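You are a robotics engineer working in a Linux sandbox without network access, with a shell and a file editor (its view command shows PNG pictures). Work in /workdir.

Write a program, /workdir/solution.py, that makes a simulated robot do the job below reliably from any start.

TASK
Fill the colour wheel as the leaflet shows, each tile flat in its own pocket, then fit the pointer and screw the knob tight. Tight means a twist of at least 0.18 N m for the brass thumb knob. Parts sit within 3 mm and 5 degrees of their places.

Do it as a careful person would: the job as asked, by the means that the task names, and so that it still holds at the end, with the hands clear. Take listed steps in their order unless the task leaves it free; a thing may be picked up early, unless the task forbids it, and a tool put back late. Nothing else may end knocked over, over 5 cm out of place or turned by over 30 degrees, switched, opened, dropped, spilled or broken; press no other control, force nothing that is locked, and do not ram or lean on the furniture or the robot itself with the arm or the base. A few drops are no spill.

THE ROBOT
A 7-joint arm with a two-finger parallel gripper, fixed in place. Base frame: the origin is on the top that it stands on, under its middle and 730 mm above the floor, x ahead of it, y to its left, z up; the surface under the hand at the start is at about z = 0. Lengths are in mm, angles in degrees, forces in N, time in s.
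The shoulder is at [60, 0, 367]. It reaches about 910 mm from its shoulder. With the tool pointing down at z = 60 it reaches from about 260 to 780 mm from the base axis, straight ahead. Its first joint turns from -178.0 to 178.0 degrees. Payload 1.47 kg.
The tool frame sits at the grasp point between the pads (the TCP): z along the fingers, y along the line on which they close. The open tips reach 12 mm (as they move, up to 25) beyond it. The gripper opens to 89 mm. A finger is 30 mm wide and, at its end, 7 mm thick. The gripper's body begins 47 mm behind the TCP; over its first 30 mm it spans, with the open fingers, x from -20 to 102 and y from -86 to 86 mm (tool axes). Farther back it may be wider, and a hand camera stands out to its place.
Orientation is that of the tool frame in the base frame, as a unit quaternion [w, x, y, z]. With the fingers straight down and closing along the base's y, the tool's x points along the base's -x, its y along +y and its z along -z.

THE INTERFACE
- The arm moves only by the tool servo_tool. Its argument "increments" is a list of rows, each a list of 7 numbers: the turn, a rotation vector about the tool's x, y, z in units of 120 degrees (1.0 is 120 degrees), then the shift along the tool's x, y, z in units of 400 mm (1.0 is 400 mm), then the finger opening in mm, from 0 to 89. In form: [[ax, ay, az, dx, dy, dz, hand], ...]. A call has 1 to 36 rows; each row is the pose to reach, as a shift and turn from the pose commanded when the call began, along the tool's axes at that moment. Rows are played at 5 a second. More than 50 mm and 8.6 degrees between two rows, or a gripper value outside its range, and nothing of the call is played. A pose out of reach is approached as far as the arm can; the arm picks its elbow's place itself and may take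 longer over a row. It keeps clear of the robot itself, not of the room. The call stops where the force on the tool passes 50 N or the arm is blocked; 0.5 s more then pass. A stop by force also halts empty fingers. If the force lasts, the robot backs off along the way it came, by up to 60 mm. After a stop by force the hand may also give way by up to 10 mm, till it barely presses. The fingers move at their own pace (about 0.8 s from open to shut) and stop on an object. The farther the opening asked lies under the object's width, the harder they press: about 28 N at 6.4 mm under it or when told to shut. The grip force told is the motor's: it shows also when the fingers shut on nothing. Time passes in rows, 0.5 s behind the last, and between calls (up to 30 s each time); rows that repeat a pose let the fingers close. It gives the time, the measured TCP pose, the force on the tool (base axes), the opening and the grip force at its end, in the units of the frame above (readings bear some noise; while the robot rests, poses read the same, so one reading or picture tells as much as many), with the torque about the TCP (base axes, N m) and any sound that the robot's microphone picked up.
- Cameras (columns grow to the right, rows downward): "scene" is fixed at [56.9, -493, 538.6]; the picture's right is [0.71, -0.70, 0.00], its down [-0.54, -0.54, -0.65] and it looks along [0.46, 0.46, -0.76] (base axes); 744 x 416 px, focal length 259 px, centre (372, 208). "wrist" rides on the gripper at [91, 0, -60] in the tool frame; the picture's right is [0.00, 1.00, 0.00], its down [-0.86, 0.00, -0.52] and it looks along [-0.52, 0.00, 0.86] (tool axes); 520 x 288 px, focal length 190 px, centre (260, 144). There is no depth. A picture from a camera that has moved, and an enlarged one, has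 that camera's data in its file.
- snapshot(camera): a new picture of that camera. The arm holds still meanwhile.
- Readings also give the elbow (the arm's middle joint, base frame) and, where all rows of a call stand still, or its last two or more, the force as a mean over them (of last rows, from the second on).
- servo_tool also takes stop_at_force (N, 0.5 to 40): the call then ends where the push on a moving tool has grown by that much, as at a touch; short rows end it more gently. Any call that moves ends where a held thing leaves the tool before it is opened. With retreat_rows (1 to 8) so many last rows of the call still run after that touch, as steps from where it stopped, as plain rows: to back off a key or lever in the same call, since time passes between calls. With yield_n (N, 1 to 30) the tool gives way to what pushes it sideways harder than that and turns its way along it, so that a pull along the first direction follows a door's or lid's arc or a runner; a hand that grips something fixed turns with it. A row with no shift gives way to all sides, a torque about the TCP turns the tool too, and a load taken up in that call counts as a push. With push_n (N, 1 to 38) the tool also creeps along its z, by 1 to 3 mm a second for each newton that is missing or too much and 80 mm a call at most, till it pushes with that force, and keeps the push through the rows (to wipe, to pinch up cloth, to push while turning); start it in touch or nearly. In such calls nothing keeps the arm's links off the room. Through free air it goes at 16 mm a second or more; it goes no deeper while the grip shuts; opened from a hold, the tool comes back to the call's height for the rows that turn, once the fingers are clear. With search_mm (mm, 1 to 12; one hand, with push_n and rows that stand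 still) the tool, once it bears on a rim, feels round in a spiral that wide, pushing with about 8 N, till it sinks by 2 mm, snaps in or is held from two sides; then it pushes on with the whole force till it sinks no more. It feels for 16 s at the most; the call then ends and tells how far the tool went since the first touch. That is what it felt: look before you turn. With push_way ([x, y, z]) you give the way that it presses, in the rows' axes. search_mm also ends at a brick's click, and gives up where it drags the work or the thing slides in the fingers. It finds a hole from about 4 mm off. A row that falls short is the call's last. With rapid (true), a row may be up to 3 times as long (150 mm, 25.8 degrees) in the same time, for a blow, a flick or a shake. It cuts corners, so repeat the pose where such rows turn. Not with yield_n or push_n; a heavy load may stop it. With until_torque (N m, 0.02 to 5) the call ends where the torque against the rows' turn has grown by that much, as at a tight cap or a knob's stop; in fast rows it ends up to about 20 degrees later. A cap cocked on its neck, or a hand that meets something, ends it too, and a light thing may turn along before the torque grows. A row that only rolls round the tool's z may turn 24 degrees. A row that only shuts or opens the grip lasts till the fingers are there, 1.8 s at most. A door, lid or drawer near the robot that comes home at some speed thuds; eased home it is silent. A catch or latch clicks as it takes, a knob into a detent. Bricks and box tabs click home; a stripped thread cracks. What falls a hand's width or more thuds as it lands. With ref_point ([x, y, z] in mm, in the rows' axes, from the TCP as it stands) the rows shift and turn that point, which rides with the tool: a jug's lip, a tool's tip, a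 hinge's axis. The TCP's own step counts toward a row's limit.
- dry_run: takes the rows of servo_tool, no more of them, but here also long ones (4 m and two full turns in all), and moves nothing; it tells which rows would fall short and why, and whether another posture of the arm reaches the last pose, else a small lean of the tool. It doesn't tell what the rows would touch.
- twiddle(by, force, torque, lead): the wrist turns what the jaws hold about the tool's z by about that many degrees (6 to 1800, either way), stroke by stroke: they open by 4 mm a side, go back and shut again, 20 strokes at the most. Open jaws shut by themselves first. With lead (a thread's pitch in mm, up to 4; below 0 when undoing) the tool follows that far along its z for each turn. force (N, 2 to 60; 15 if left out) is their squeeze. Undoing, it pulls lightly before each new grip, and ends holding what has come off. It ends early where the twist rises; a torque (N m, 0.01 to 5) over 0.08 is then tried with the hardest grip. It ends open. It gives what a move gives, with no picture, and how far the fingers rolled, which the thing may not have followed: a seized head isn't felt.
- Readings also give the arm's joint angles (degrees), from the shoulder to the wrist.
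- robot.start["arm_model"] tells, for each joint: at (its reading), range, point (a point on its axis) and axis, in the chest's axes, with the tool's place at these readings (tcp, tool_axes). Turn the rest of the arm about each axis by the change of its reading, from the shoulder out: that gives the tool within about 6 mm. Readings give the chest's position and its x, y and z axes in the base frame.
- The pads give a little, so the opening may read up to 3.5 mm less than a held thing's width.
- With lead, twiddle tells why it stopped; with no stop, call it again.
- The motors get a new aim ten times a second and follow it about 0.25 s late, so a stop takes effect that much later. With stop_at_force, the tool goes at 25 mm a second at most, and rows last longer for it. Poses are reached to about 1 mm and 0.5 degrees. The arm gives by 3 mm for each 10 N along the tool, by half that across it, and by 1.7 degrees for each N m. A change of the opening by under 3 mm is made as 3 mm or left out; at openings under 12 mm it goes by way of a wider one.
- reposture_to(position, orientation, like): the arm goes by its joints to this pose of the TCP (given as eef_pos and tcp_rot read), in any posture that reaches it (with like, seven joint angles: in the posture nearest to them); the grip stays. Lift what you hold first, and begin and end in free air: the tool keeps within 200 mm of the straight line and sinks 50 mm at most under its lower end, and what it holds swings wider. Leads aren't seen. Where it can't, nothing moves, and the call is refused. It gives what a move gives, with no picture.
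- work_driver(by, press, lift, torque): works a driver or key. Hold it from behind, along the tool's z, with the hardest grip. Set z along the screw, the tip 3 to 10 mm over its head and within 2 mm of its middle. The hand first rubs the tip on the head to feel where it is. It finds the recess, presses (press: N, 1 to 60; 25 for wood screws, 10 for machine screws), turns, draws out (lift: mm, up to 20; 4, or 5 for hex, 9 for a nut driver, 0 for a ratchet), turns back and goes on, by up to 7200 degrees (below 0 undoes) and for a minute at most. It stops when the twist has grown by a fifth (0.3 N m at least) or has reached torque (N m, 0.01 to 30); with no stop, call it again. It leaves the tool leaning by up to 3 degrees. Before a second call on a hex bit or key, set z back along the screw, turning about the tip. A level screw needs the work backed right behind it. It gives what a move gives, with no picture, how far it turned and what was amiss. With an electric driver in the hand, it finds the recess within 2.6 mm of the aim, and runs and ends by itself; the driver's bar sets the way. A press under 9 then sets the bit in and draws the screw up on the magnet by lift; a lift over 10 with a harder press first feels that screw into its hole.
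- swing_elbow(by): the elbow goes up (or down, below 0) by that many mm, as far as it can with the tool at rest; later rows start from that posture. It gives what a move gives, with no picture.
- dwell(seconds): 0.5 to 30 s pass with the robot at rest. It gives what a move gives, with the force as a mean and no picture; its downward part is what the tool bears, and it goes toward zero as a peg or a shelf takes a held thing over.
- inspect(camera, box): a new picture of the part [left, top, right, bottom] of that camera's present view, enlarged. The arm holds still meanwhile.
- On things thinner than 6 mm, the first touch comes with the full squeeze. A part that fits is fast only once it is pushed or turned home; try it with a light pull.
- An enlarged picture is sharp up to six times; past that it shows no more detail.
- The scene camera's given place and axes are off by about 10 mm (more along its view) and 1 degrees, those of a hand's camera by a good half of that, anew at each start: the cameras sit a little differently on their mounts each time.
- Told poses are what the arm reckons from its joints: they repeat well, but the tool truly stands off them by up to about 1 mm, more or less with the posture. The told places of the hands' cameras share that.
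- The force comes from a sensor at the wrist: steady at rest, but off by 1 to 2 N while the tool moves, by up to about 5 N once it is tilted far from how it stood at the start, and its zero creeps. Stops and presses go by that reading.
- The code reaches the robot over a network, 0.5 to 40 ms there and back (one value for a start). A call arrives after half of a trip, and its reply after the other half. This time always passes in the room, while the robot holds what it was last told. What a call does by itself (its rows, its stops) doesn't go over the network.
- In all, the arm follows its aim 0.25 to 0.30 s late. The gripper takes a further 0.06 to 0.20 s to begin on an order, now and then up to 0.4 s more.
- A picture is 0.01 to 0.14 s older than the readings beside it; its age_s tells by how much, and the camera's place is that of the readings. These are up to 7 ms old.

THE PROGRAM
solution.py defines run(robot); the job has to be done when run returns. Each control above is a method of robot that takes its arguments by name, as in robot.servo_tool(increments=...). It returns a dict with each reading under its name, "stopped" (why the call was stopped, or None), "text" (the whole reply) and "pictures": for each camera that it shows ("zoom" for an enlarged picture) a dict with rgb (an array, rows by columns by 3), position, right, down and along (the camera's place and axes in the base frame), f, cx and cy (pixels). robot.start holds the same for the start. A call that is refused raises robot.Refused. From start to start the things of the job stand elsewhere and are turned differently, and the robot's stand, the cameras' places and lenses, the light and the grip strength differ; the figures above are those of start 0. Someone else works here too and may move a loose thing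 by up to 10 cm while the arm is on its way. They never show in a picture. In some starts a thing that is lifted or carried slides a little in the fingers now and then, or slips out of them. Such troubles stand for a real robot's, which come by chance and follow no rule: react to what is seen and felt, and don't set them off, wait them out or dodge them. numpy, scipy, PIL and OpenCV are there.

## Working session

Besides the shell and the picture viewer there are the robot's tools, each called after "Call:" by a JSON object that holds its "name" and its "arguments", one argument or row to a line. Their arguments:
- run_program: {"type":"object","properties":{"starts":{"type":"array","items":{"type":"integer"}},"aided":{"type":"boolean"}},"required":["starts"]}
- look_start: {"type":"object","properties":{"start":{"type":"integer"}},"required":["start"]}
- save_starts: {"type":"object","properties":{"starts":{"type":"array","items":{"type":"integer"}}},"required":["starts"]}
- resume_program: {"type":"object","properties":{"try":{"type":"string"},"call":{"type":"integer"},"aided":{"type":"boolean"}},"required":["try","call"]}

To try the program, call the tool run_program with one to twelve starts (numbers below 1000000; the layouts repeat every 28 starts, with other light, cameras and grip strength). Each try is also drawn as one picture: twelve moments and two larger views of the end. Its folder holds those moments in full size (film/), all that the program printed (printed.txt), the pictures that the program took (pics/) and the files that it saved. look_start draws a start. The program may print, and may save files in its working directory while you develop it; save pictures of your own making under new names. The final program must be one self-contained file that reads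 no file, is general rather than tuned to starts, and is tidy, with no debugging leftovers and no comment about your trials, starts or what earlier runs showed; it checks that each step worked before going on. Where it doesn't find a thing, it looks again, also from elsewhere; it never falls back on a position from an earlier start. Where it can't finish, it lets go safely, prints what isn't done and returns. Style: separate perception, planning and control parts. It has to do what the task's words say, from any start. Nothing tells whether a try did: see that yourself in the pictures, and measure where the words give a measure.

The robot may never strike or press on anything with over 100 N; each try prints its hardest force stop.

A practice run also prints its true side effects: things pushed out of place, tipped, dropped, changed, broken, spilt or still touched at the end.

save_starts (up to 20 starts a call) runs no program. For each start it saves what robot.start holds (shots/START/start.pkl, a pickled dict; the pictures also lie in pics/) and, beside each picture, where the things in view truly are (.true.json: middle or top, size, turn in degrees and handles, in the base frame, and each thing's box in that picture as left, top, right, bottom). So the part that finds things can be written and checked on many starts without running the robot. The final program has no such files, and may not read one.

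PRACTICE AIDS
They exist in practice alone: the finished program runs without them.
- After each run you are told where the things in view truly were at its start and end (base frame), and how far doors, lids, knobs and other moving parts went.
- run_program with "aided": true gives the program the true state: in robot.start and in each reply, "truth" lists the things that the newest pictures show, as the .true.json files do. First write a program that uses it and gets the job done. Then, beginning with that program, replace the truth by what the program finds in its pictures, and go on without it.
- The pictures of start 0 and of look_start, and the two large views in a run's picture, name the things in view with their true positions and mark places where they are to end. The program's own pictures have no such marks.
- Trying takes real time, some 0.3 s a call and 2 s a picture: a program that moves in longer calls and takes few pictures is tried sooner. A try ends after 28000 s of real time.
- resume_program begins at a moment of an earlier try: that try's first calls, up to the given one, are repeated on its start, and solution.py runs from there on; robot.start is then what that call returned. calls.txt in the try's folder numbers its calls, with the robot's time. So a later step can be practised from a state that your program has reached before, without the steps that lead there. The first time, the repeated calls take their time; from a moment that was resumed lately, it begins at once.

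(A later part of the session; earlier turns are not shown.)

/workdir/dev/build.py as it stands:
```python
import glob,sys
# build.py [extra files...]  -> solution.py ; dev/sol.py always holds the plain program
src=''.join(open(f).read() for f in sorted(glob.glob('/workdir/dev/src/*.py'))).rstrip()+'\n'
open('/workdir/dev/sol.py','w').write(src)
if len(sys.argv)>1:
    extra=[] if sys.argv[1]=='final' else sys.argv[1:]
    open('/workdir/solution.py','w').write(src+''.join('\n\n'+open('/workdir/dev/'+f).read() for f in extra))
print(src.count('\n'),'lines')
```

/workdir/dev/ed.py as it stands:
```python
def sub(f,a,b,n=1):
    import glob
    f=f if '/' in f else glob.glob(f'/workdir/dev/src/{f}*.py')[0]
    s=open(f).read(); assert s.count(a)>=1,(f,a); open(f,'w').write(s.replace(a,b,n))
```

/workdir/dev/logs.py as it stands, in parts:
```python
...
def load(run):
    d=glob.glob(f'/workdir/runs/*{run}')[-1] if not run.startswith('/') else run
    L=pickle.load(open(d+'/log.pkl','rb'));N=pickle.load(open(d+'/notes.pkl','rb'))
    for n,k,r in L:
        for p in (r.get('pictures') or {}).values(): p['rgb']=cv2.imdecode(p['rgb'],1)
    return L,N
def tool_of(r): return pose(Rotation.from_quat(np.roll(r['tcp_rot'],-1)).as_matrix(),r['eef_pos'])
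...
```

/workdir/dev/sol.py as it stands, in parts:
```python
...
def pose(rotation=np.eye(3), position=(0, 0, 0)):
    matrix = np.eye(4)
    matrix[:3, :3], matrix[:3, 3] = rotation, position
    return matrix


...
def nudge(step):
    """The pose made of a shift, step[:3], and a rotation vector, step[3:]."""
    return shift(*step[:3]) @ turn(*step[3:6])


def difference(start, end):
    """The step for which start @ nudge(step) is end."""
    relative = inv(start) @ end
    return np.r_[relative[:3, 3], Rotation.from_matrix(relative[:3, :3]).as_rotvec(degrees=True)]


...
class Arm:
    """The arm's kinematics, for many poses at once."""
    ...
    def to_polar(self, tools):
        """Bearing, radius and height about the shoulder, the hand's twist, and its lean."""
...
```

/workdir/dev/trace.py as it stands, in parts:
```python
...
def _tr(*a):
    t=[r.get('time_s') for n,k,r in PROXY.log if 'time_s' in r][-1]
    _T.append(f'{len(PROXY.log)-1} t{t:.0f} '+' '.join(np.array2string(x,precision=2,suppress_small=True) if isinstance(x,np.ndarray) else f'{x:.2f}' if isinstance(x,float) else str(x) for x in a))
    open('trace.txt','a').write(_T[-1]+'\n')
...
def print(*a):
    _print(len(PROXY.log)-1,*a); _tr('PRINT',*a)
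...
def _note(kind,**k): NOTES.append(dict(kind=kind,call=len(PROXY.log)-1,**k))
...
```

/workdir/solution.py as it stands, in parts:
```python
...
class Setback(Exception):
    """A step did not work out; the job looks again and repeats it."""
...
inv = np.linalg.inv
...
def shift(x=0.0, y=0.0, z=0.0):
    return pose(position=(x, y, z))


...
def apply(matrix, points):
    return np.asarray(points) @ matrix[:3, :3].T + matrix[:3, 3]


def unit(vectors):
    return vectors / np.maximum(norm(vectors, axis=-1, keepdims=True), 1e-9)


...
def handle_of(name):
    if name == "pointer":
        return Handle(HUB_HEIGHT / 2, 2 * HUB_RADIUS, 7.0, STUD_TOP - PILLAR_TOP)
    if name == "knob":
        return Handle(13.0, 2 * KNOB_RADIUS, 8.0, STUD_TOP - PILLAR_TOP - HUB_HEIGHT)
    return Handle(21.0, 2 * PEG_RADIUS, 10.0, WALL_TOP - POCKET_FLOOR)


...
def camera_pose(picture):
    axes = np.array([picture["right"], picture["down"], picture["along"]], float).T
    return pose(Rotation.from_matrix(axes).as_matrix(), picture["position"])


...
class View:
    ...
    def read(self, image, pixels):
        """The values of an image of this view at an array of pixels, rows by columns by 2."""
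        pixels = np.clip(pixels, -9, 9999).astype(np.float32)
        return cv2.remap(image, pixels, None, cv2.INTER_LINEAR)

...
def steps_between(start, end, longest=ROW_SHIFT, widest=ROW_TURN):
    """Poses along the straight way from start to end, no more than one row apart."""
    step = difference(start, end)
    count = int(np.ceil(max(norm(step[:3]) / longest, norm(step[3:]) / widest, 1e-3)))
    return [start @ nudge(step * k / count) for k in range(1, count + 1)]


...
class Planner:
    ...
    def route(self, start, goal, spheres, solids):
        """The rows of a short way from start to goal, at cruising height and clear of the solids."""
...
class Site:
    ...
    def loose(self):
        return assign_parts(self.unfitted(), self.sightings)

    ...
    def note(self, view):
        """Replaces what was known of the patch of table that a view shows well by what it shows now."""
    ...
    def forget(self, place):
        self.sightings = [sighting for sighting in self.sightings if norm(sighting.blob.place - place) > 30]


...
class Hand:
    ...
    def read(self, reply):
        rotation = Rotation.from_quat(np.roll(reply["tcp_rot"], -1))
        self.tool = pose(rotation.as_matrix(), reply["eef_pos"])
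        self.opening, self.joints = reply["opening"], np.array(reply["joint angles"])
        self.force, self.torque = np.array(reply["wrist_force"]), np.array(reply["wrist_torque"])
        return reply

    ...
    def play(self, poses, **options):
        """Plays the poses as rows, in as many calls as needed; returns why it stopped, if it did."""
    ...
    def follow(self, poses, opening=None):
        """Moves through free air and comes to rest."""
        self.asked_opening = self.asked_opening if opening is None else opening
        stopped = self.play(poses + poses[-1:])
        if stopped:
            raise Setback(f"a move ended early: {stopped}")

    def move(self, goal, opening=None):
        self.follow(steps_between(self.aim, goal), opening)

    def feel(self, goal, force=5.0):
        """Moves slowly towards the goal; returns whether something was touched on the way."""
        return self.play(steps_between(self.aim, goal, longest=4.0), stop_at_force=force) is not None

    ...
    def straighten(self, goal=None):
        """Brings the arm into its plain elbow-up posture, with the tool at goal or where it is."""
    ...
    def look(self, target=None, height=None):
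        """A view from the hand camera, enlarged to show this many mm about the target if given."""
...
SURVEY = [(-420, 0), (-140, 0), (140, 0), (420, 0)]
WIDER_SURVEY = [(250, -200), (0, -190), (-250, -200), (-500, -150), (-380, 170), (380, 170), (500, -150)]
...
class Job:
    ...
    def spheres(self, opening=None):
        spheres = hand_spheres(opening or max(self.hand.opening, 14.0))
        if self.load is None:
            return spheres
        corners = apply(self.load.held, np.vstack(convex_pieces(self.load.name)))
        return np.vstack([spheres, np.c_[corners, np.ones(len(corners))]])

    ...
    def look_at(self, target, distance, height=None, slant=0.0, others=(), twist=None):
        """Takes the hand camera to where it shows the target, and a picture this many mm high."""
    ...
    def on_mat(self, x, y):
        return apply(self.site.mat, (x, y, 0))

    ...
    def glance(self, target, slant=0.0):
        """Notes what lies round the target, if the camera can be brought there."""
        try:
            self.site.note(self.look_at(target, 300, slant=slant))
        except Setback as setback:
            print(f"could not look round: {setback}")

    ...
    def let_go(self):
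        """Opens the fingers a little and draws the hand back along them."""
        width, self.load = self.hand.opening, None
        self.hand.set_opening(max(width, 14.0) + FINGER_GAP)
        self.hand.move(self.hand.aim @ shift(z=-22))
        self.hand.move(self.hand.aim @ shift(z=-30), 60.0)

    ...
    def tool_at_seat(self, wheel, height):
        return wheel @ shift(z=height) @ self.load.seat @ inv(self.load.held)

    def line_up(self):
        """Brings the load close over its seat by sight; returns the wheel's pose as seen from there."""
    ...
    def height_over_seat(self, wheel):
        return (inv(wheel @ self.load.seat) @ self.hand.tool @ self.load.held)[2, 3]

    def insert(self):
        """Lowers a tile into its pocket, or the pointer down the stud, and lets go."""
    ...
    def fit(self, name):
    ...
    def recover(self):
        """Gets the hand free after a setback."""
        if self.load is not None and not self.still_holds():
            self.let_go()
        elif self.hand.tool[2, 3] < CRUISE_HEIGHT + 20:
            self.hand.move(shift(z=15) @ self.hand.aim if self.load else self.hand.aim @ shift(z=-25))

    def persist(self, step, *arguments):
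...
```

```bash
cd /workdir && python -c "
import json;d=json.load(open('shots/3/pics/000_scene.true.json'));print(d['things'][:3])"; sed -n 1,140p runs/015_start3/trace.txt | cut -c1-170
```

```text
[{'name': 'colour wheel base', 'centre': [310.0, 255.0, 51.0], 'size': [270.0, 270.0, 77.0], 'yaw': -90.0, 'tilt': 0, 'foot_top_z': [12.0, 89.0], 'box': [385, 220, 478, 313]}, {'name': 'yellow tile', 'centre': [117.0, 301.0, 20.0], 'size': [61.0, 47.0, 25.0], 'yaw': -152.0, 'tilt': 17, 'foot_top_z': [-3.0, 43.0], 'box': [437, 323, 461, 350]}, {'name': 'yellow orange tile', 'centre': [390.0, -28.0, 25.0], 'size': [61.0, 47.0, 25.0], 'yaw': -65.0, 'tilt': 0, 'foot_top_z': [12.0, 37.0], 'box': [482, 202, 501, 220]}]
3 t3  straighten [ 14.1 -21.7  -0.1 136.2  -0.4  65.6 -89.6]
11 t17  straighten [ 55.2  -3.7   1.6 155.9 -25.1  22.3  74.6]
14 t20 mount [-2.79  2.43 -7.56 -0.02 -0.52 -0.33] [0.96 0.99 0.94 0.96 0.92]
22 t36 survey {'blue': 0.7, 'red': 1.0, 'yellow': 1.6, 'green': 1.9, 'violet': 1.5, 'orange': 1.1, 'red violet': 1.8, 'red orange': 1.2, 'yellow orange': 1.6, 'yellow gre
26 t46 measure blue 2 [265.51 592.1   12.13] yaw -17.16 tilt 0.43 0.90
26 t46  grip blue pitch 0.00 [  71.  627.   48. -108.    0.    0.] [ 59. 394.  70.  41.  -0.  -0.]
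28 t51  pre [-0.11 -0.06  0.06  0.13 -0.16 -0.01] 1.00
32 t62  held 1 [-1.86  0.15 -0.    0.09  0.23  3.56] 0.98
32 t62  wheel [ 0.08 -0.11  0.02 -0.05 -0.1   0.02] 0.93
35 t64  held 1 [ 0.95 -0.17  0.13 -0.07 -0.15  0.12] 0.99
35 t64  wheel [-0.   -0.2   0.35 -0.05 -0.12  0.01] 0.84
36 t66  lined [ 0.43  0.22  9.33  0.04 -0.18  0.17] 13.70
37 t67  over seat [ 0.03  0.12  4.73  0.04 -0.18  0.17] [-0.2  0.5  0.1]
38 t74  over seat [-2.58 -2.11 -2.67 -0.07  0.15 -0.8 ] [-0.3  0.1  0.7]
42 t78  wheel [ 1.51 -0.09  0.3  -0.04 -0.12 -0.7 ] 0.91
42 t78  seated blue [-0.12  0.08  0.54  0.49 -0.62  0.29] 0.98
46 t85  straighten [ 42.4  26.8  11.7 123.5  29.7  39.4  -6.3]
47 t85 measure red 2 [264.37 449.52  12.14] yaw 1.36 tilt 0.50 0.98
47 t85  grip red pitch 0.00 [ 66. 494.  48.   6.  -0.  -0.] [ 40. 266.  70. -91.   0.   0.]
49 t89  pre [ 0.22 -0.46 -0.28 -0.17 -0.07  0.29] 1.00
53 t99  held 1 [-0.48 -2.27 -0.01 -0.23  0.08  0.33] 0.81
53 t99  wheel [-0.08  0.21  0.19  0.09  0.02  0.03] 0.86
56 t102  held 1 [ 0.09  1.1  -0.08 -0.08  0.03  0.42] 0.90
56 t102  wheel [ 0.24 -0.21  0.65  0.04  0.09 -0.06] 0.75
57 t103  lined [-0.17  0.18  9.68  0.36  0.18  0.05] 13.70
58 t104  over seat [ 0.58 -0.29  3.28  0.36  0.18  0.05] [ 0.   0.1 -0.6]
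59 t117  over seat [ 0.55 -1.62 -2.11 -0.17 -0.33 -0.87] [-0.5  0.2 -0.1]
63 t120  wheel [-0.15 -0.21  0.48  0.03  0.08  0.01] 0.86
63 t120  seated red [ 0.1  -0.34  0.67 -1.55 -0.43  0.72] 0.98
67 t127 measure yellow 2 [117.24 307.21   6.42] yaw -63.53 tilt 16.17 0.85
67 t127  grip yellow pitch 15.00 [ 81. 311.  44. -93.  -1.  -3.] [ 36. 432.  73.  13.  -3.  15.]
69 t130  pre [-0.23  0.32 -0.11  0.14  0.1  -0.54] 0.86
73 t139  held 1 [-0.98 -1.08  0.41  0.05 -0.04  0.11] 0.89
73 t139  wheel [ 0.47 -0.3  -0.33 -0.03  0.02  0.1 ] 0.83
76 t141  held 1 [ 0.64  1.11 -0.32 -0.45  0.38 -0.3 ] 0.66
76 t141  held 4 [ 1.74  1.98  1.16 -0.32  0.28  0.65] 0.80
76 t141  wheel [ 0.17  0.38  0.38 -0.    0.   -0.02] 0.80
77 t142  lined [-0.24  0.1   9.41  0.2  -0.05 -0.03] 13.70
78 t143  over seat [-0.31 -0.03  4.91  0.16  0.05 -0.03] [-0.9  0.5  0.4]
79 t160  over seat [-2.73 -1.03 -1.39 -0.11 -0.22 -0.14] [-4.9  0.   7.8]
81 t163 PRINT setback: a move ended early: fell short
88 t172 measure yellow 2 [404.47 252.6   36.02] yaw -0.46 tilt 6.43 0.75
88 t172  grip yellow pitch 0.00 [ 37. 424.  72.   3.  -4.  -5.] [ 36. 430.  70.   3.  -0.  -0.]
90 t175  pre [-0.65 -0.56 -0.59  0.13 -0.25  0.35] 0.78
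94 t182  held 1 [-1.67 -1.28 -0.01 -0.1   0.12  0.11] 0.66
94 t182  held 4 [-2.81 -2.31 -2.9  -4.48  5.3  -0.45] 0.90
94 t182  wheel [-3.75 -1.08  0.03 -0.04  0.03  0.15] 0.90
97 t184  held 1 [ 0.42  0.19  0.11 -0.18  0.2  -1.11] 0.85
97 t184  wheel [-0.18 -0.03  0.24  0.06  0.04  0.03] 0.85
98 t185  lined [-0.28  0.16  8.88 -0.14  0.16 -0.05] 13.70
99 t186  over seat [ 0.17  0.21  2.19 -0.06 -0.06 -0.05] [0.1 0.1 0. ]
100 t204  over seat [ 0.35 -3.22 -3.41 -1.05 -0.4  -1.71] [ 1.3 -5.7 10.8]
102 t206 PRINT setback: a move ended early: fell short
109 t215 measure yellow 2 [406.93 251.89  35.49] yaw -1.03 tilt 4.95 0.82
109 t215  grip yellow pitch 0.00 [ 36. 426.  71. -47.  -3.  -4.] [ 36. 427.  70. -47.  -0.   0.]
111 t219  pre [-1.34  0.31 -0.61 -0.11 -0.11 -0.62] 0.78
115 t226  held 1 [ 0.22  0.16 -0.04  0.02  0.11  0.91] 0.65
115 t226  held 4 [-1.76 -0.07 -2.17  0.64  3.63  0.04] 0.95
115 t226  wheel [ 3.55  0.4   0.19 -0.03  0.08 -0.75] 0.93
118 t228  held 1 [ 1.31 -0.55  0.22 -0.06 -0.36  0.28] 0.76
118 t228  held 4 [ 1.97 -0.52  2.16  0.12  0.68  0.09] 0.89
118 t228  wheel [-0.06  0.04  0.59 -0.06  0.08 -0.06] 0.90
119 t229  lined [-0.04  0.43  8.86  0.05  0.04  0.04] 13.70
120 t230  over seat [-0.72  0.12  3.36  0.05  0.04  0.04] [-0.3  0.1 -0.5]
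121 t247  over seat [-3.57  4.56 -2.17  0.22  0.6  -0.3 ] [-5.7 -3.   7.8]
125 t251  wheel [-1.41  3.42  0.64 -0.03  0.02  0.8 ] 0.87
125 t251  seated yellow [ 0.6   0.26  1.35  0.65 -0.81 -0.39] 0.98
127 t258  straighten [-13.9  -3.8 -11.6 163.  -13.8  44.  109.4]
130 t263  straighten [-49.1  -2.2  -6.  163.2  21.2  40.7  77.2]
131 t263 measure green 2 [ 181.24 -129.05   12.54] yaw -9.66 tilt 1.21 1.00
131 t263  grip green pitch 15.00 [-47. 179.  52.  -3.   1.  15.] [ 49. 454.  73. -29.   7.  13.]
133 t270  pre [-1.01  1.11 -0.38 -0.27  0.17  0.66] 0.89
137 t280  held 1 [-0.36  1.02  0.09 -0.02 -0.03  0.55] 0.83
137 t280  wheel [ 0.41  0.05  0.2  -0.14  0.08  0.17] 0.85
140 t282  held 1 [ 0.69  0.07 -0.23  0.2   0.23  0.12] 0.86
140 t282  wheel [ 0.05  0.21  0.14 -0.18 -0.01 -0.12] 0.72
141 t284  lined [-0.14 -0.48  9.74 -0.14  0.23  0.08] 13.70
142 t285  over seat [ 0.15 -0.44  5.63 -0.08 -0.19  0.16] [-0.4  0.4 -0.3]
143 t302  over seat [ 0.22  0.48  2.42 -0.14 -0.74 -2.24] [0.  1.2 6.3]
143 t302  over seat [ 0.22  0.48  2.42 -0.14 -0.74 -2.24] [0.  1.2 6.3]
143 t302 PRINT setback: the green stops 2.4 mm above its seat
144 t303 PRINT setback: a move ended early: fell short
147 t306  held 1 [-1.68  0.49  0.51 -0.35 -0.38  3.87] 0.95
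147 t306  wheel [ 1.53 -0.24  0.22 -0.15  0.08 -0.07] 0.85
150 t308  held 1 [ 0.68 -0.87 -0.25  0.15  0.15  0.41] 0.66
150 t308  held 4 [ 1.27 -1.39  0.96  0.91  0.92  0.85] 0.74
150 t308  wheel [ 0.03 -0.01  0.32 -0.22  0.01 -0.12] 0.72
151 t309  lined [-0.23 -0.69  8.89 -0.07  0.11  0.17] 13.70
152 t310  over seat [-0.78 -0.32  4.79 -0.07  0.11  0.17] [ 0.   0.2 -0.2]
153 t313  over seat [-1.1   0.71 -0.62  0.06 -0.24  0.25] [-0.9  0.   0.4]
157 t316  wheel [-0.01  0.24  0.24 -0.11 -0.03  0.07] 0.86
157 t316  seated green [-0.09 -0.26  0.12  0.27 -0.09 -0.2 ] 1.00
161 t325  straighten [62.3 45.8 14.1 96.2 20.1 25.  51.6]
162 t325 measure violet 2 [221.54 681.83  13.23] yaw -171.03 tilt 1.76 0.92
162 t325  grip violet pitch 0.00 [ 77. 701.  49.  -8.  -0.   0.] [ 59. 303.  70.   1.  -0.  -0.]
164 t330  pre [ 0.04 -0.07 -0.62 -0.12  0.21 -0.06] 0.86
168 t339  held 1 [-0.1   1.08 -0.11  0.11 -0.06 -2.95] 0.62
168 t339  held 4 [ 1.09  2.09 -3.14 -1.51  0.83 -2.37] 0.99
168 t339  wheel [-0.32 -0.03  0.14 -0.06 -0.09 -0.06] 0.94
171 t341  held 1 [-0.53 -0.94  0.07  0.09 -0.05  0.82] 0.96
171 t341  wheel [-0.25  0.02  0.56 -0.06 -0.08 -0.14] 0.79
172 t342  lined [ 0.67  0.13  8.82  0.02 -0.27  0.12] 13.70
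173 t344  over seat [ 0.08  0.02  2.52  0.02 -0.27  0.12] [-0.1  0.7 -0.4]
174 t354  over seat [ 1.22  4.11 -5.12 -0.75  0.34  0.22] [0.  1.3 1.1]
178 t358  wheel [-0.34 -1.66  0.44 -0.03 -0.06  0.21] 0.93
178 t358  seated violet [0.35 0.42 0.13 1.71 1.2  0.65] 0.98
182 t364 measure orange 2 [110.3  519.53   1.03] yaw 125.75 tilt 0.82 0.77
182 t364  grip orange pitch 0.00 [ 84. 522.  37.  91.   0.  -0.] [ 30. 345.  70. -41.  -0.   0.]
184 t369  pre [-0.27  0.78  0.16 -0.29 -0.05  0.13] 0.97
189 t381  held 1 [-0.64 -0.81 -0.07 -0.26  0.22  0.19] 0.93
189 t381  wheel [-0.21  0.47  0.28  0.02  0.05 -0.07] 0.85
192 t384  held 1 [ 1.    1.31  0.04 -0.26  0.22 -0.99] 0.67
192 t384  held 4 [ 0.44  0.49 -0.58 -4.02  3.34 -0.93] 0.69
192 t384  wheel [-0.17  0.17  0.27  0.13  0.06  0.12] 0.75
193 t385  lined [ 0.11 -0.46  8.92 -0.25  0.09  0.05] 13.70
194 t386  over seat [ 0.61 -0.16  1.42 -0.32 -0.    0.05] [-0.9  0.2  0.5]
194 t386  over seat [ 0.61 -0.16  1.42 -0.32 -0.    0.05] [-0.9  0.2  0.5]
198 t389  wheel [ 0.1  -0.23  0.13 -0.01  0.   -0.18] 0.80
198 t389  seated orange [ 0.23  0.6   0.96 -1.17  0.16  0.55] 1.00
202 t397 measure red violet 2 [263.96  60.51  12.39] yaw 13.67 tilt 1.70 0.96
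202 t397  grip red violet pitch 15.00 [ 16. 213.  51. -72.  14.   5.] [ 52. 269.  73.  88. -15.   1.]
204 t402  pre [-0.39  0.44  0.08  0.43 -0.15  0.12] 0.96
209 t418  held 1 [-0.33  0.63  0.05  0.09  0.03  0.16] 0.82
209 t418  wheel [-0.06  0.11  0.51  0.11 -0.15  0.07] 0.79
212 t420  held 1 [ 0.09 -0.36 -0.06  0.13  0.05  0.1 ] 0.77
212 t420  held 4 [ 0.06 -0.57  0.5   0.87  0.31  0.29] 0.68
212 t420  wheel [-0.   -0.17  0.31  0.11 -0.12 -0.04] 0.72
213 t421  lined [ 0.16 -0.57  8.88 -0.14 -0.03  0.12] 14.10
214 t422  over seat [ 0.19  0.14  4.78 -0.21  0.04  0.24] [-0.1 -0.3  1.8]
215 t430  over seat [-1.32  1.96 -1.51  0.24 -0.58  1.71] [-0.3  0.5  0.9]
219 t434  wheel [ 1.09  0.21  0.1   0.03 -0.06  0.13] 0.80
219 t434  seated red violet [-0.39  0.32 -0.03  0.36 -1.07 -0.73] 0.92
223 t443 measure red orange 2 [348.68 639.63  12.19] yaw 0.08 tilt 0.74 0.96
223 t443  grip red orange pitch 0.00 [ 66. 702.  48.  24.  -0.  -0.] [ 33. 299.  70. -33.  -0.   0.]
225 t447  pre [-0.17 -0.24 -0.16 -0.18  0.04  0.01] 0.99
229 t456  held 1 [ 0.   -1.39 -0.05 -0.13 -0.   -0.31] 0.85
229 t456  wheel [-0.28  0.1   0.31  0.05  0.02 -0.13] 0.87
232 t459  held 1 [ 0.29  1.01 -0.03 -0.08 -0.    0.09] 0.91
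232 t459  wheel [ 0.3  -0.15  0.55  0.04  0.05  0.13] 0.76
233 t460  lined [ 0.28 -0.1   9.58 -0.05 -0.04  0.3 ] 13.70
```

```bash
cd /workdir && cat > dev/t18.py <<'E'
from logs import *
L,N=load(sys.argv[1])
a,b=int(sys.argv[2]),int(sys.argv[3])
cmd=None
for i,(n,k,r) in enumerate(L):
    if 'eef_pos' not in r: continue
    T=tool_of(r)
    if n=='servo_tool' and cmd is not None:
        row=np.array(k['increments'][-1]);cmd=cmd@nudge(np.r_[row[3:6]*400,row[:3]*120])
        if a<=i<b: print(i,len(k['increments']),{x:y for x,y in k.items() if x!='increments'},'move',row[3:6]*400,'err',T[:3,3]-cmd[:3,3],difference(cmd,T)[3:],r['stopped'],r['wrist_force'],r['wrist_torque'])
        if r['stopped'] or 'push_n' in k: cmd=T
    elif n=='reposture_to': cmd=pose(Rotation.from_quat(np.roll(k['orientation'],-1)).as_matrix(),k['position'])
    elif cmd is None: cmd=T
print(L[37][2]['text']);print(L[38][2]['text'])
E
cd dev && python t18.py 015_start3 1 62 | cut -c1-220
```

```text
2 3 {} move [ 43.02 -10.56  11.12] err [-0.08  0.08  0.5 ] [-0.11  0.    0.  ] None [0.0, 0.1, 0.1] [-0.01, 0.0, 0.0]
4 8 {} move [178.51 -25.38  81.52] err [-0.29 -0.04  0.16] [-0.17  0.04 -0.15] None [-0.2, -0.1, -0.7] [0.01, 0.0, -0.03]
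6 11 {} move [-40.39 -66.77  85.74] err [-0.26  0.45  0.62] [-0.11 -0.03 -0.1 ] None [-0.4, 0.2, 0.6] [-0.02, -0.06, -0.01]
8 9 {} move [ 34.2  -28.58 -52.45] err [-0.18 -0.02  0.48] [-0.06 -0.06 -0.06] None [-0.1, -0.2, -0.2] [0.03, 0.0, -0.01]
10 9 {} move [ 23.02 -64.34  65.81] err [ 0.14 -0.19  0.28] [ 0.05 -0.13  0.14] None [-0.1, 0.3, -0.1] [-0.04, -0.01, 0.0]
13 11 {} move [ 37.58  25.13 -93.46] err [ 0.09 -0.18 -0.14] [-0.02 -0.06 -0.01] None [-0.1, 0.3, 0.2] [-0.02, -0.01, 0.0]
15 14 {} move [-248.3  -271.28  -96.57] err [-0.11 -0.14 -0.08] [-0.07  0.06  0.18] None [-0.4, 0.2, -0.1] [-0.03, -0.05, -0.01]
17 11 {} move [-48.64 270.4  -24.85] err [ 0.1  -0.02  0.2 ] [0.09 0.18 0.2 ] None [-0.1, 0.5, 0.0] [-0.07, -0.01, 0.0]
19 10 {} move [ 33.06 229.17  -6.  ] err [-0.4   0.   -0.09] [-0.05  0.09  0.09] None [-0.7, 0.5, 0.0] [-0.05, -0.11, 0.02]
21 12 {} move [183.18 225.2   57.81] err [-0.24 -0.17  0.22] [-0.34 -0.    0.21] None [-0.4, 0.5, 0.1] [-0.07, -0.06, 0.01]
23 25 {} move [-733.28  134.16   65.68] err [ 0.08 -0.45  0.48] [-0.12  0.05  0.13] None [-0.2, 0.4, 0.1] [-0.06, -0.01, -0.01]
25 13 {} move [ 13.67 -19.84  15.33] err [-0.3   0.42 -0.15] [-0.19  0.02 -0.21] None [-0.2, 0.7, 0.1] [-0.07, -0.06, 0.02]
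27 18 {} move [18.93 12.3  22.11] err [0.41 0.13 0.06] [-0.18 -0.03  0.08] None [-0.3, 0.3, 0.5] [-0.05, -0.04, 0.0]
29 10 {'stop_at_force': 5.0} move [-0.12  0.2  39.93] err [-0.27 -0.21  0.59] [0.19 0.13 0.08] None [-0.5, 0.3, 0.5] [-0.04, -0.07, -0.01]
30 3 {} move [-0.  0.  0.] err [ 0.03 -0.31  0.49] [0.19 0.13 0.08] None [-0.6, 0.5, 0.7] [-0.06, -0.05, -0.01]
31 28 {} move [151.54 203.55 -90.65] err [0.56 0.27 0.58] [-0.01  0.07 -0.19] None [0.1, 0.6, -0.6] [-0.09, 0.03, 0.0]
33 2 {} move [ 1.63 -0.78  0.2 ] err [0.62 0.3  0.67] [ 0.11 -0.09  0.02] None [0.0, 0.7, -0.1] [-0.12, 0.01, 0.0]
34 3 {} move [-0.28 -0.13 58.08] err [-0.   -0.99 -0.35] [ 0.07 -0.04 -0.05] None [0.3, 0.5, -0.3] [-0.07, 0.05, 0.0]
36 2 {} move [-0.78  0.23  0.63] err [-0.22 -0.04  0.58] [ 0.11  0.12 -0.18] None [0.0, 0.5, -0.4] [-0.08, 0.0, 0.0]
37 4 {'stop_at_force': 5.0} move [-0.08  0.08 12.08] err [-0.03 -0.28  8.07] [ 0.14  0.16 -0.23] stopped in row 3: the force on the tool changed by as much as was asked; the commanded pose now lies on the row's line, as 
38 3 {'push_n': 10.0, 'search_mm': 3.0, 'push_way': [-0.0028237910394630795, -0.0001599881608760948, 0.9999960002959782]} move [0. 0. 0.] err [ 3.1 -1.  -7.4] [-0.23 -0.26  0.97] stopped in row 3: it sank and bears again
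39 3 {} move [0. 0. 0.] err [ 0. -0.  0.] [-0. -0. -0.] None [-0.2, 0.5, 0.3] [-0.05, -0.03, -0.01]
40 2 {} move [  0.   0. -22.] err [-0.01 -0.13 -0.7 ] [-0. -0. -0.] None [0.0, 0.5, 0.0] [-0.07, 0.01, -0.01]
41 2 {} move [  0.   0. -30.] err [-0.18 -0.06 -0.3 ] [-0. -0. -0.] None [0.0, 0.2, 0.3] [-0.04, 0.01, 0.0]
43 8 {} move [68.1   3.12  0.05] err [-0.33 -0.25 -0.36] [ 0.05 -0.07 -0.03] None [-0.6, -0.3, -0.1] [0.02, -0.06, -0.02]
45 14 {} move [ 7.38 17.82 17.21] err [ 0.52  0.1  -0.16] [-0.09 -0.05 -0.11] None [-0.2, -0.1, -0.4] [0.0, 0.01, -0.05]
48 12 {} move [ 11.99 -31.81  28.07] err [ 0.33  0.48 -0.14] [ 0.16 -0.03  0.07] None [-0.6, 0.6, 0.3] [-0.09, -0.1, 0.0]
50 11 {'stop_at_force': 5.0} move [-0.41  0.27 40.25] err [-0.1   0.15 -0.29] [0.32 0.1  0.23] None [-0.1, 0.2, 0.2] [-0.03, 0.0, 0.0]
51 3 {} move [-0.  0.  0.] err [-0.1   0.15 -0.29] [ 0.32  0.11 -0.19] None [-0.3, 0.5, 0.2] [-0.06, -0.03, 0.0]
52 24 {} move [-263.07   85.37  -89.59] err [-0.15  0.35 -0.23] [-0.   -0.06 -0.03] None [-0.4, 0.5, -0.5] [-0.07, -0.05, 0.01]
54 2 {} move [ 2.29 -0.31 -0.  ] err [-0.14 -0.07 -0.44] [-0.04 -0.19  0.07] None [-0.4, 0.4, -0.5] [-0.06, -0.04, 0.0]
55 3 {} move [-0.22 -0.07 58.02] err [ 0.2  -0.31 -0.22] [-0.03 -0.2  -0.06] None [0.2, 0.2, -0.1] [-0.03, 0.02, 0.0]
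57 2 {} move [-1.03  0.18  0.39] err [-0.02  0.1   0.27] [ 0.25  0.12 -0.05] None [0.0, 0.1, -0.5] [-0.02, 0.0, 0.0]
58 4 {'stop_at_force': 5.0} move [-0.07  0.03 12.17] err [-0.81 -0.27  6.04] [ 0.33  0.19 -0.06] stopped in row 4: the force on the tool changed by as much as was asked; the commanded pose now lies on the row's line, as 
59 3 {'push_n': 10.0, 'search_mm': 3.0, 'push_way': [-0.009008360478392933, 0.004339210263732001, 0.9999500090983442]} move [-0.  0.  0.] err [-0.7  0.8 -5.4] [-0.67 -0.32  0.92] stopped in row 3: the force on the tool p
60 3 {} move [-0.  0.  0.] err [-0.2 -0.1 -0.1] [ 0.  0. -0.] None [-0.5, 0.7, -0.2] [-0.1, -0.07, 0.0]
61 2 {} move [  0.   0. -22.] err [ 0.02 -0.76 -0.3 ] [-0.  -0.   0.1] None [-0.3, 0.6, -0.4] [-0.09, -0.04, 0.0]
time_s: 66.7
eef_pos: [261.8, 338.3, 75.2]
tcp_rot: [-0.001, 0.666, 0.746, 0.001]
wrist_force: [-0.2, 0.5, 0.1]
wrist_torque: [-0.08, -0.02, 0.0]
opening: 13.7
grasp_force: 28.0
joint angles: [27.5, 21.9, 26.9, 143.0, -29.7, 19.6, -15.6]
elbow: [183.9, 92.0, 621.0]
joints allow a turn about the tool's z of: [250.0, -190.0]
chest position: [-0.1, 0.1, 366.9]
chest axes: [[1.0, 0.0, 0.0], [0.0, 1.0, 0.0], [0.0, 0.0, 1.0]]
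stopped in row 3: the force on the tool changed by as much as was asked; the commanded pose now lies on the row's line, as far along as the tool got
time_s: 74.5
eef_pos: [264.9, 337.3, 67.8]
tcp_rot: [0.002, 0.672, 0.74, 0.001]
wrist_force: [-0.3, 0.1, 0.7]
mean force: [-1.24, -1.77, 7.6]
wrist_torque: [-0.04, -0.02, 0.0]
opening: 13.7
grasp_force: 28.1
joint angles: [29.1, 23.2, 24.7, 142.4, -31.4, 18.8, -13.4]
elbow: [189.1, 97.0, 617.1]
joints allow a turn about the tool's z of: [250.0, -190.0]
the tool went since the first touch: [2.3, -1.6, -6.2]
chest position: [-0.1, 0.1, 366.9]
chest axes: [[1.0, 0.0, 0.0], [0.0, 1.0, 0.0], [0.0, 0.0, 1.0]]
stopped in row 3: it sank and bears again, or is held from two sides; the commanded pose is now the measured one
```

```bash
cd /workdir/dev && cat > t19.py <<'E'
from logs import *
L,N=load(sys.argv[1])
arm=Arm(L[0][2]);last=None
for i,(n,k,r) in enumerate(L):
    if 'refused' in r: print(i,n,'REFUSED',r['refused'][:150],np.round(k['like']),np.round(k['position']))
    if 'joint angles' not in r: continue
    j=np.array(r['joint angles'])
    if (last is None or abs(j-last).max()>15) and (abs(j[2])>int(sys.argv[2]) or n=='reposture_to'): print(i,n[:5],r['time_s'],j.round().astype(int),arm.to_polar(tool_of(r)[None])[0].round().astype(int),(r['stopped'] or '')[:40])
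    last=j
E
python t19.py 015_start3 45 | cut -c1-200 | head -120
```

```text
0 start 0.0 [  95  -42  -65  124  -38   80 -134] [ 14 404 351 166   0   0] 
3 repos 3.4 [ 14 -22   0 136   0  66 -90] [ 14 360 340  90   0   0] 
10 servo 15.0 [ -6 -10  67 157  -2  20  58] [ 55 363 159 -50  -9  -8] 
11 repos 17.1 [ 55  -4   2 156 -25  22  75] [ 55 363 158 -50  -9  -8] 
46 repos 85.4 [ 42  27  12 124  30  39  -6] [ 62 468 105 -27  24   2] 
126 servo 256.4 [ 20  -5 -46 163 -18  44 113] [-32 203 111 -90 -12  21] 
127 repos 258.1 [-14  -4 -12 163 -14  44 109] [-32 204 114 -90 -12  21] 
130 repos 262.8 [-49  -2  -6 163  21  41  77] [ -45  215  108 -106   17   17] 
161 repos 325.2 [62 46 14 96 20 25 52] [ 77 656 105 -75  17 -17] 
284 repos 580.4 [ 17  -6   0 165  28  26 -99] [ 21 273 119  70  12   2] 
325 repos 654.1 [-42  -6  -8 166  25  26 -97] [-46 272 119  70  12   2] 
333 servo 673.7 [-10  24  50 132 -32  36 128] [  42  448  137 -105    0    0] 
353 servo 721.9 [-76 -20 132 136  27  33  37] [ 54 431 137 -56   0   0] 
365 servo 736.2 [-100  -76  149   38   23   63   29] [ 67 751 120 -32  -9  -8] 
366 reposture_to REFUSED it found no way there; nothing moved [71. 72. -4. 40. -6. 60. 38.] [356. 690. 119.]
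368 servo 740.2 [-91 -67 147  67  48  33  84] [  67  760  102 -107   -1  -24] 
369 reposture_to REFUSED it found no way there; nothing moved [ 68.  61.  -1.  70.  -1.  25. 109.] [353. 702. 102.]
371 servo 746.2 [-100  -69  158   65   48   23  -41] [ 65 778  80  12   2 -30] 
375 servo 754.5 [ -69  -42  144  120  157   21 -134] [ 70 561  91  -1   0 -45] 
377 servo 758.5 [-93 -23 174 124  90  -4 -80] [ 70 552 173   0   0 -33] 
378 servo 761.5 [ -67  -40  141  124  157   24 -135] [ 70 544  94   0   0 -45] 
380 servo 765.9 [-93 -20 172 127  96  -4 -86] [ 70 536 179   0   0 -34] 
381 servo 768.7 [ -69  -39  143  124  158   23 -136] [ 70 540  89   0   0 -44] 
386 servo 776.2 [-94 -18 174 133  81  -4 -71] [ 70 511 166   1   0 -30] 
387 servo 778.4 [-58  -8 127 136  13  27 -10] [ 69 477 210   1   0 -12] 
388 repos 781.5 [ 66   5   3 136   0  26   0] [ 69 478 210   1   0 -12] 
466 repos 918.6 [ -8 -16   0 151   0  44  -1] [ -8 343 224   1   0   0] 
530 servo 1044.2 [ -8  10  47 146 -14  28  73] [ 41 387 137 -63   0   0] 
544 repos 1074.1 [ 48 -18   3 159 -16  33  80] [ 48 342 210 -63  -9  -8] 
686 repos 1351.6 [ 52 -17   3 155 -16  45  84] [ 48 316 210 -66 -12   1] 
727 servo 1419.1 [-48 -10 -61 161   1  58  46] [-95 165 139 -59  17  31] 
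728 repos 1421.0 [-103   -5   -4  161   11   60   38] [-95 165 139 -59  17  31] 
737 repos 1433.4 [-95  -8  -5 168  26  26 -98] [-96 259 119  70  12   2] 
743 repos 1447.0 [ 62  46   5  69   6  57 -68] [ 68 700 222  62   9  -8] 
```

```bash
cd /workdir/dev && cat > /tmp/e1.py <<'E'
from ed import sub
# ---- control
sub('50','''        self.told_mount = inv(self.tool) @ camera_pose(robot.start["pictures"]["wrist"])
''','''        self.lens = robot.start["pictures"]["wrist"]
        self.told_mount = inv(self.tool) @ camera_pose(self.lens)
''')
sub('50','''            lens = self.robot.start["pictures"]["wrist"]
''','''            lens = self.lens
''')
sub('50','''    def feel(self, goal, force=5.0):
        """Moves slowly towards the goal; returns whether something was touched on the way."""
        return self.play(steps_between(self.aim, goal, longest=4.0), stop_at_force=force) is not None
''','''    def feel(self, goal, speed=20.0, force=4.0):
        """Moves towards the goal at so many mm a second; returns whether something was touched."""
        return self.play(steps_between(self.aim, goal, longest=speed / 5), stop_at_force=force) is not None
''')
# ---- job
sub('60','''        self.hand.follow(self.planner.route(self.hand.aim, goal, self.spheres(opening), solids), opening)
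''','''        spheres = self.spheres(opening)
        self.hand.follow(self.planner.route(self.hand.aim, goal, spheres, solids), opening)
        if abs(self.hand.joints[2]) > 25 and (apply(goal, spheres[:, :3])[:, 2] - spheres[:, 3]).min() > 75:
            self.hand.straighten(goal)
''')
sub('60','''        if abs(self.hand.joints[2]) > 30:
            self.hand.straighten(goal)
''','')
sub('60','''        further = [self.hand.tool[:3, 3] * (1, 1, 0)] + [self.on_mat(*spot) for spot in SURVEY + WIDER_SURVEY]
        while True:
            known = site.loose().get(name)
            if known is not None:
                view = self.look_at(known.blob.place, 190, height=150)
                site.forget(known.blob.place)
                site.note(view)
                seen = site.loose().get(name)
                if seen is not None and seen.blob.view is view:
                    return seen
                further.insert(0, known.blob.place)
            if not further or len(further) > 15:
                raise Setback(f"the {name} is not in sight")
            self.glance(further.pop(0))
''','''        known = site.loose().get(name)
        last = known.blob.place if known else self.hand.tool[:3, 3] * (1, 1, 0)
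        for place in [None, last] + [self.on_mat(*spot) for spot in SURVEY + WIDER_SURVEY]:
            if place is not None:
                self.glance(place)
            known = site.loose().get(name)
            if known is not None:
                view = self.look_at(known.blob.place, *close_view(name))
                site.forget(known.blob.place)
                site.note(view)
                seen = site.loose().get(name)
                if seen is not None and seen.blob.view is view:
                    return seen
        raise Setback(f"the {name} is not in sight")
''')
sub('60','''self.look_at(place, 170, 240 if name == "pointer" else 130, slant,
                                [blob''','''self.look_at(place, *close_view(name), slant, [blob''')
sub('60','''@dataclass
class Load:''','''def close_view(name):
    """From how far a part is viewed closely, and how many mm the picture's height spans."""
    return (260.0, 270.0) if name == "pointer" else (180.0, 140.0)


@dataclass
class Load:''')
sub('60','''        hand.feel(shift(z=-8) @ rest @ inv(load.held), force=3.0)
''','''        if not hand.feel(shift(z=5) @ rest @ inv(load.held)):
            hand.feel(shift(z=-8) @ rest @ inv(load.held), speed=5.0, force=3.0)
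''')
E
PYTHONPATH=. python /tmp/e1.py
cat > logshim.py <<'E'
import pickle as _pk, time as _tm, traceback as _tb
class _Abort(BaseException): pass
LIMIT_S,LIMIT_CALLS=globals().get('LIMIT_S',2600),1300
class _Proxy:
    def __init__(s, r):
        s.r=r; s.Refused=r.Refused; s.start=r.start; s.log=[]; s.keep('start',{},r.start); s.t0=_tm.time(); s.s0=r.start['time_s']
    def keep(s,name,kw,rep):
        rep=dict(rep)
        if 'pictures' in rep and rep['pictures']:
            rep['pictures']={k:{**p,'rgb':cv2.imencode('.png',p['rgb'])[1]} for k,p in rep['pictures'].items()}
        s.log.append((name,kw,rep))
    def __getattr__(s,name):
        def call(**kw):
            if _tm.time()-s.t0>LIMIT_S*2 or len(s.log)>LIMIT_CALLS: raise _Abort()
            try: rep=getattr(s.r,name)(**kw)
            except s.r.Refused as e:
                s.log.append((name,kw,{'refused':str(e)})); print('REFUSED',name,str(e)[:200]); raise
            s.keep(name,kw,rep)
            if rep.get('time_s',0)-s.s0>LIMIT_S: raise _Abort()
            return rep
        return call
_run=run
NOTES=[]
def run(robot):
    global PROXY
    PROXY=p=_Proxy(robot); t=_tm.time()
    try: _run(p)
    except _Abort: print('ABORT by watchdog')
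    except Exception: print(_tb.format_exc())
    finally:
        _pk.dump(p.log,open('log.pkl','wb')); _pk.dump(NOTES,open('notes.pkl','wb'))
        print('calls',len(p.log),'real',round(_tm.time()-t),'cpu',round(_tm.process_time()))
E
cat >> trace.py <<'E'
def _ck(job,name):
    import pickle,io
    class P(pickle.Pickler):
        def persistent_id(s,o):
            if o is PROXY: return 'robot'
            if isinstance(o,np.ndarray) and o.ndim==3 and o.size>100000 and o.dtype==np.float32: return 'rgb'
            if isinstance(o,type) and o.__name__ in globals() and globals()[o.__name__] is o and o.__module__==Job.__module__: return 'cls '+o.__name__
        def reducer_override(s,o):
            if not isinstance(o,type) and type(o).__module__==Job.__module__ and hasattr(o,'__dict__') and not callable(o): return (object.__new__,(type(o),),o.__dict__)
            return NotImplemented
    import gzip
    with gzip.open(f'ck_{len(PROXY.log)-1}_{name.replace(" ","_")}.pkl','wb',1) as f: P(f).dump(job)
def _unck(path,robot):
    import pickle,gzip
    class U(pickle.Unpickler):
        def persistent_load(s,p): return robot if p=='robot' else None if p=='rgb' else globals()[p[4:]]
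    return U(gzip.open(path,'rb')).load()
def _pre(name,cls,label):
    f=getattr(cls,name)
    def g(s,*a,**k):
        try: _ck(s,label(s,*a))
        except Exception as e: _tr('ck error',repr(e))
        return f(s,*a,**k)
    setattr(cls,name,g)
_pre('fit',Job,lambda s,n:n)
_pre('screw_on',Job,lambda s:'screw')
E
cat > x_tap.py <<'E'
LIMIT_S=800
def _ins(self):
    hand,name=self.hand,self.load.name
    wheel=self.line_up()
    entry=handle_of(name).entry
    def pics(tag):
        for h in (150,80):
            v=hand.look(apply(hand.tool@self.load.held,(0,0,4)),h)
            _note('pic',tag=tag,name=name,h=h,held=self.load.held.copy(),wheel=wheel,seat=self.load.seat,fitted=list(self.site.fitted))
    def tap(off,tag):
        at=lambda h:wheel@self.load.seat@shift(*off)@inv(wheel@self.load.seat)@self.tool_at_seat(wheel,h)
        hand.move(at(entry+3))
        r0=hand.read(hand.robot.dwell(seconds=0.5)); f0,t0=hand.force,hand.torque
        st=hand.feel(at(-1.5),4.0,3.0)
        d=difference(wheel@self.load.seat,hand.tool@self.load.held)
        _tr('  tap',tag,np.array(off),'->',d,st)
        if d[2]<entry/2: return None
        hand.move(shift(z=-1.5)@hand.aim)
        res=[]
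        for _ in range(2):
            hand.read(hand.robot.dwell(seconds=0.5)); F,T=hand.force-f0,(hand.torque-t0)*1000
            c=hand.tool[:3,3]+np.r_[-T[1],T[0],0]/max(F[2],0.5)
            c=apply(inv(wheel@self.load.seat),c)[:2]; res.append(c)
            _tr('   press',F,T,'contact',c)
        return np.mean(res,0)
    if name=='pointer':
        pics('hover')
        for off in ((0,0),(1,0),(-1,0),(0,1),(0,-1)):
            hand.move(shift(*off)@self.tool_at_seat(wheel,entry+3))
            hand.feel(shift(*off)@self.tool_at_seat(wheel,entry-6),4.0,3.0)
            h=self.height_over_seat(wheel)
            if h<entry-4: break
        pics('on')
        hand.feel(shift(*off)@self.tool_at_seat(wheel,3),10.0,5.0);self.height_over_seat(wheel)
        hand.feel(shift(*off)@self.tool_at_seat(wheel,-2),4.0,3.0);self.height_over_seat(wheel)
        pics('in')
        return self.let_go()
    pics('hover')
    off=np.zeros(2)
    for k in range(5):
        c=tap(off,'nominal')
        if c is None: break
        if k==0: pics('wall')
        off=off-0.8*unit(c-(3,0))
    else: raise Setback('no entry')
    pics('in')
    a=np.radians(90*len(self.site.fitted)+45*(len(self.site.fitted)//4))
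    tap(off+2.2*np.array([np.cos(a),np.sin(a)]),'test')
    pics('test')
    for k in range(5):
        c=tap(off,'again')
        if c is None: break
        off=off-0.8*unit(c-(3,0))
    self.let_go()
Job.insert=_ins
def _screw(self):
    hand=self.hand
    wheel=self.line_up(); entry=handle_of('knob').entry
    _ck(self,'lined')
    hand.feel(self.tool_at_seat(wheel,entry-6),4.0,3.0);self.height_over_seat(wheel)
    hand.look(apply(hand.tool@self.load.held,(0,0,4)),100)
    _ck(self,'touch')
    for k in range(5):
        r=hand.read(hand.robot.twiddle(by=1080,force=20,torque=0.1,lead=1.0));hand.aim=hand.tool
        _tr(r['text'][-400:].replace('\n',' | '));self.height_over_seat(wheel)
        hand.look(apply(hand.tool@self.load.held,(0,0,4)),150)
        _ck(self,'tw')
        if r['stopped']: break
    raise _Abort()
Job.screw_on=_screw
def run(robot):
    job=Job(robot)
    job.persist(job.survey)
    k=int(abs(robot.start['eef_pos'][0])*10)%3
    for name in (('blue','red','green','yellow green','blue tint','red tint'),('yellow','violet','orange','red orange','yellow tint','green tint'),('red violet','blue green','blue violet','yellow orange','violet tint','orange tint'))[k]+('pointer','knob'):
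        for _ in range(2):
            try:
                job.fit(name);break
            except Setback as e:
                print(e);job.recover()
E
python build.py trace.py x_tap.py logshim.py && python -c "import ast;ast.parse(open('/workdir/solution.py').read())"
```

```text
1714 lines
```

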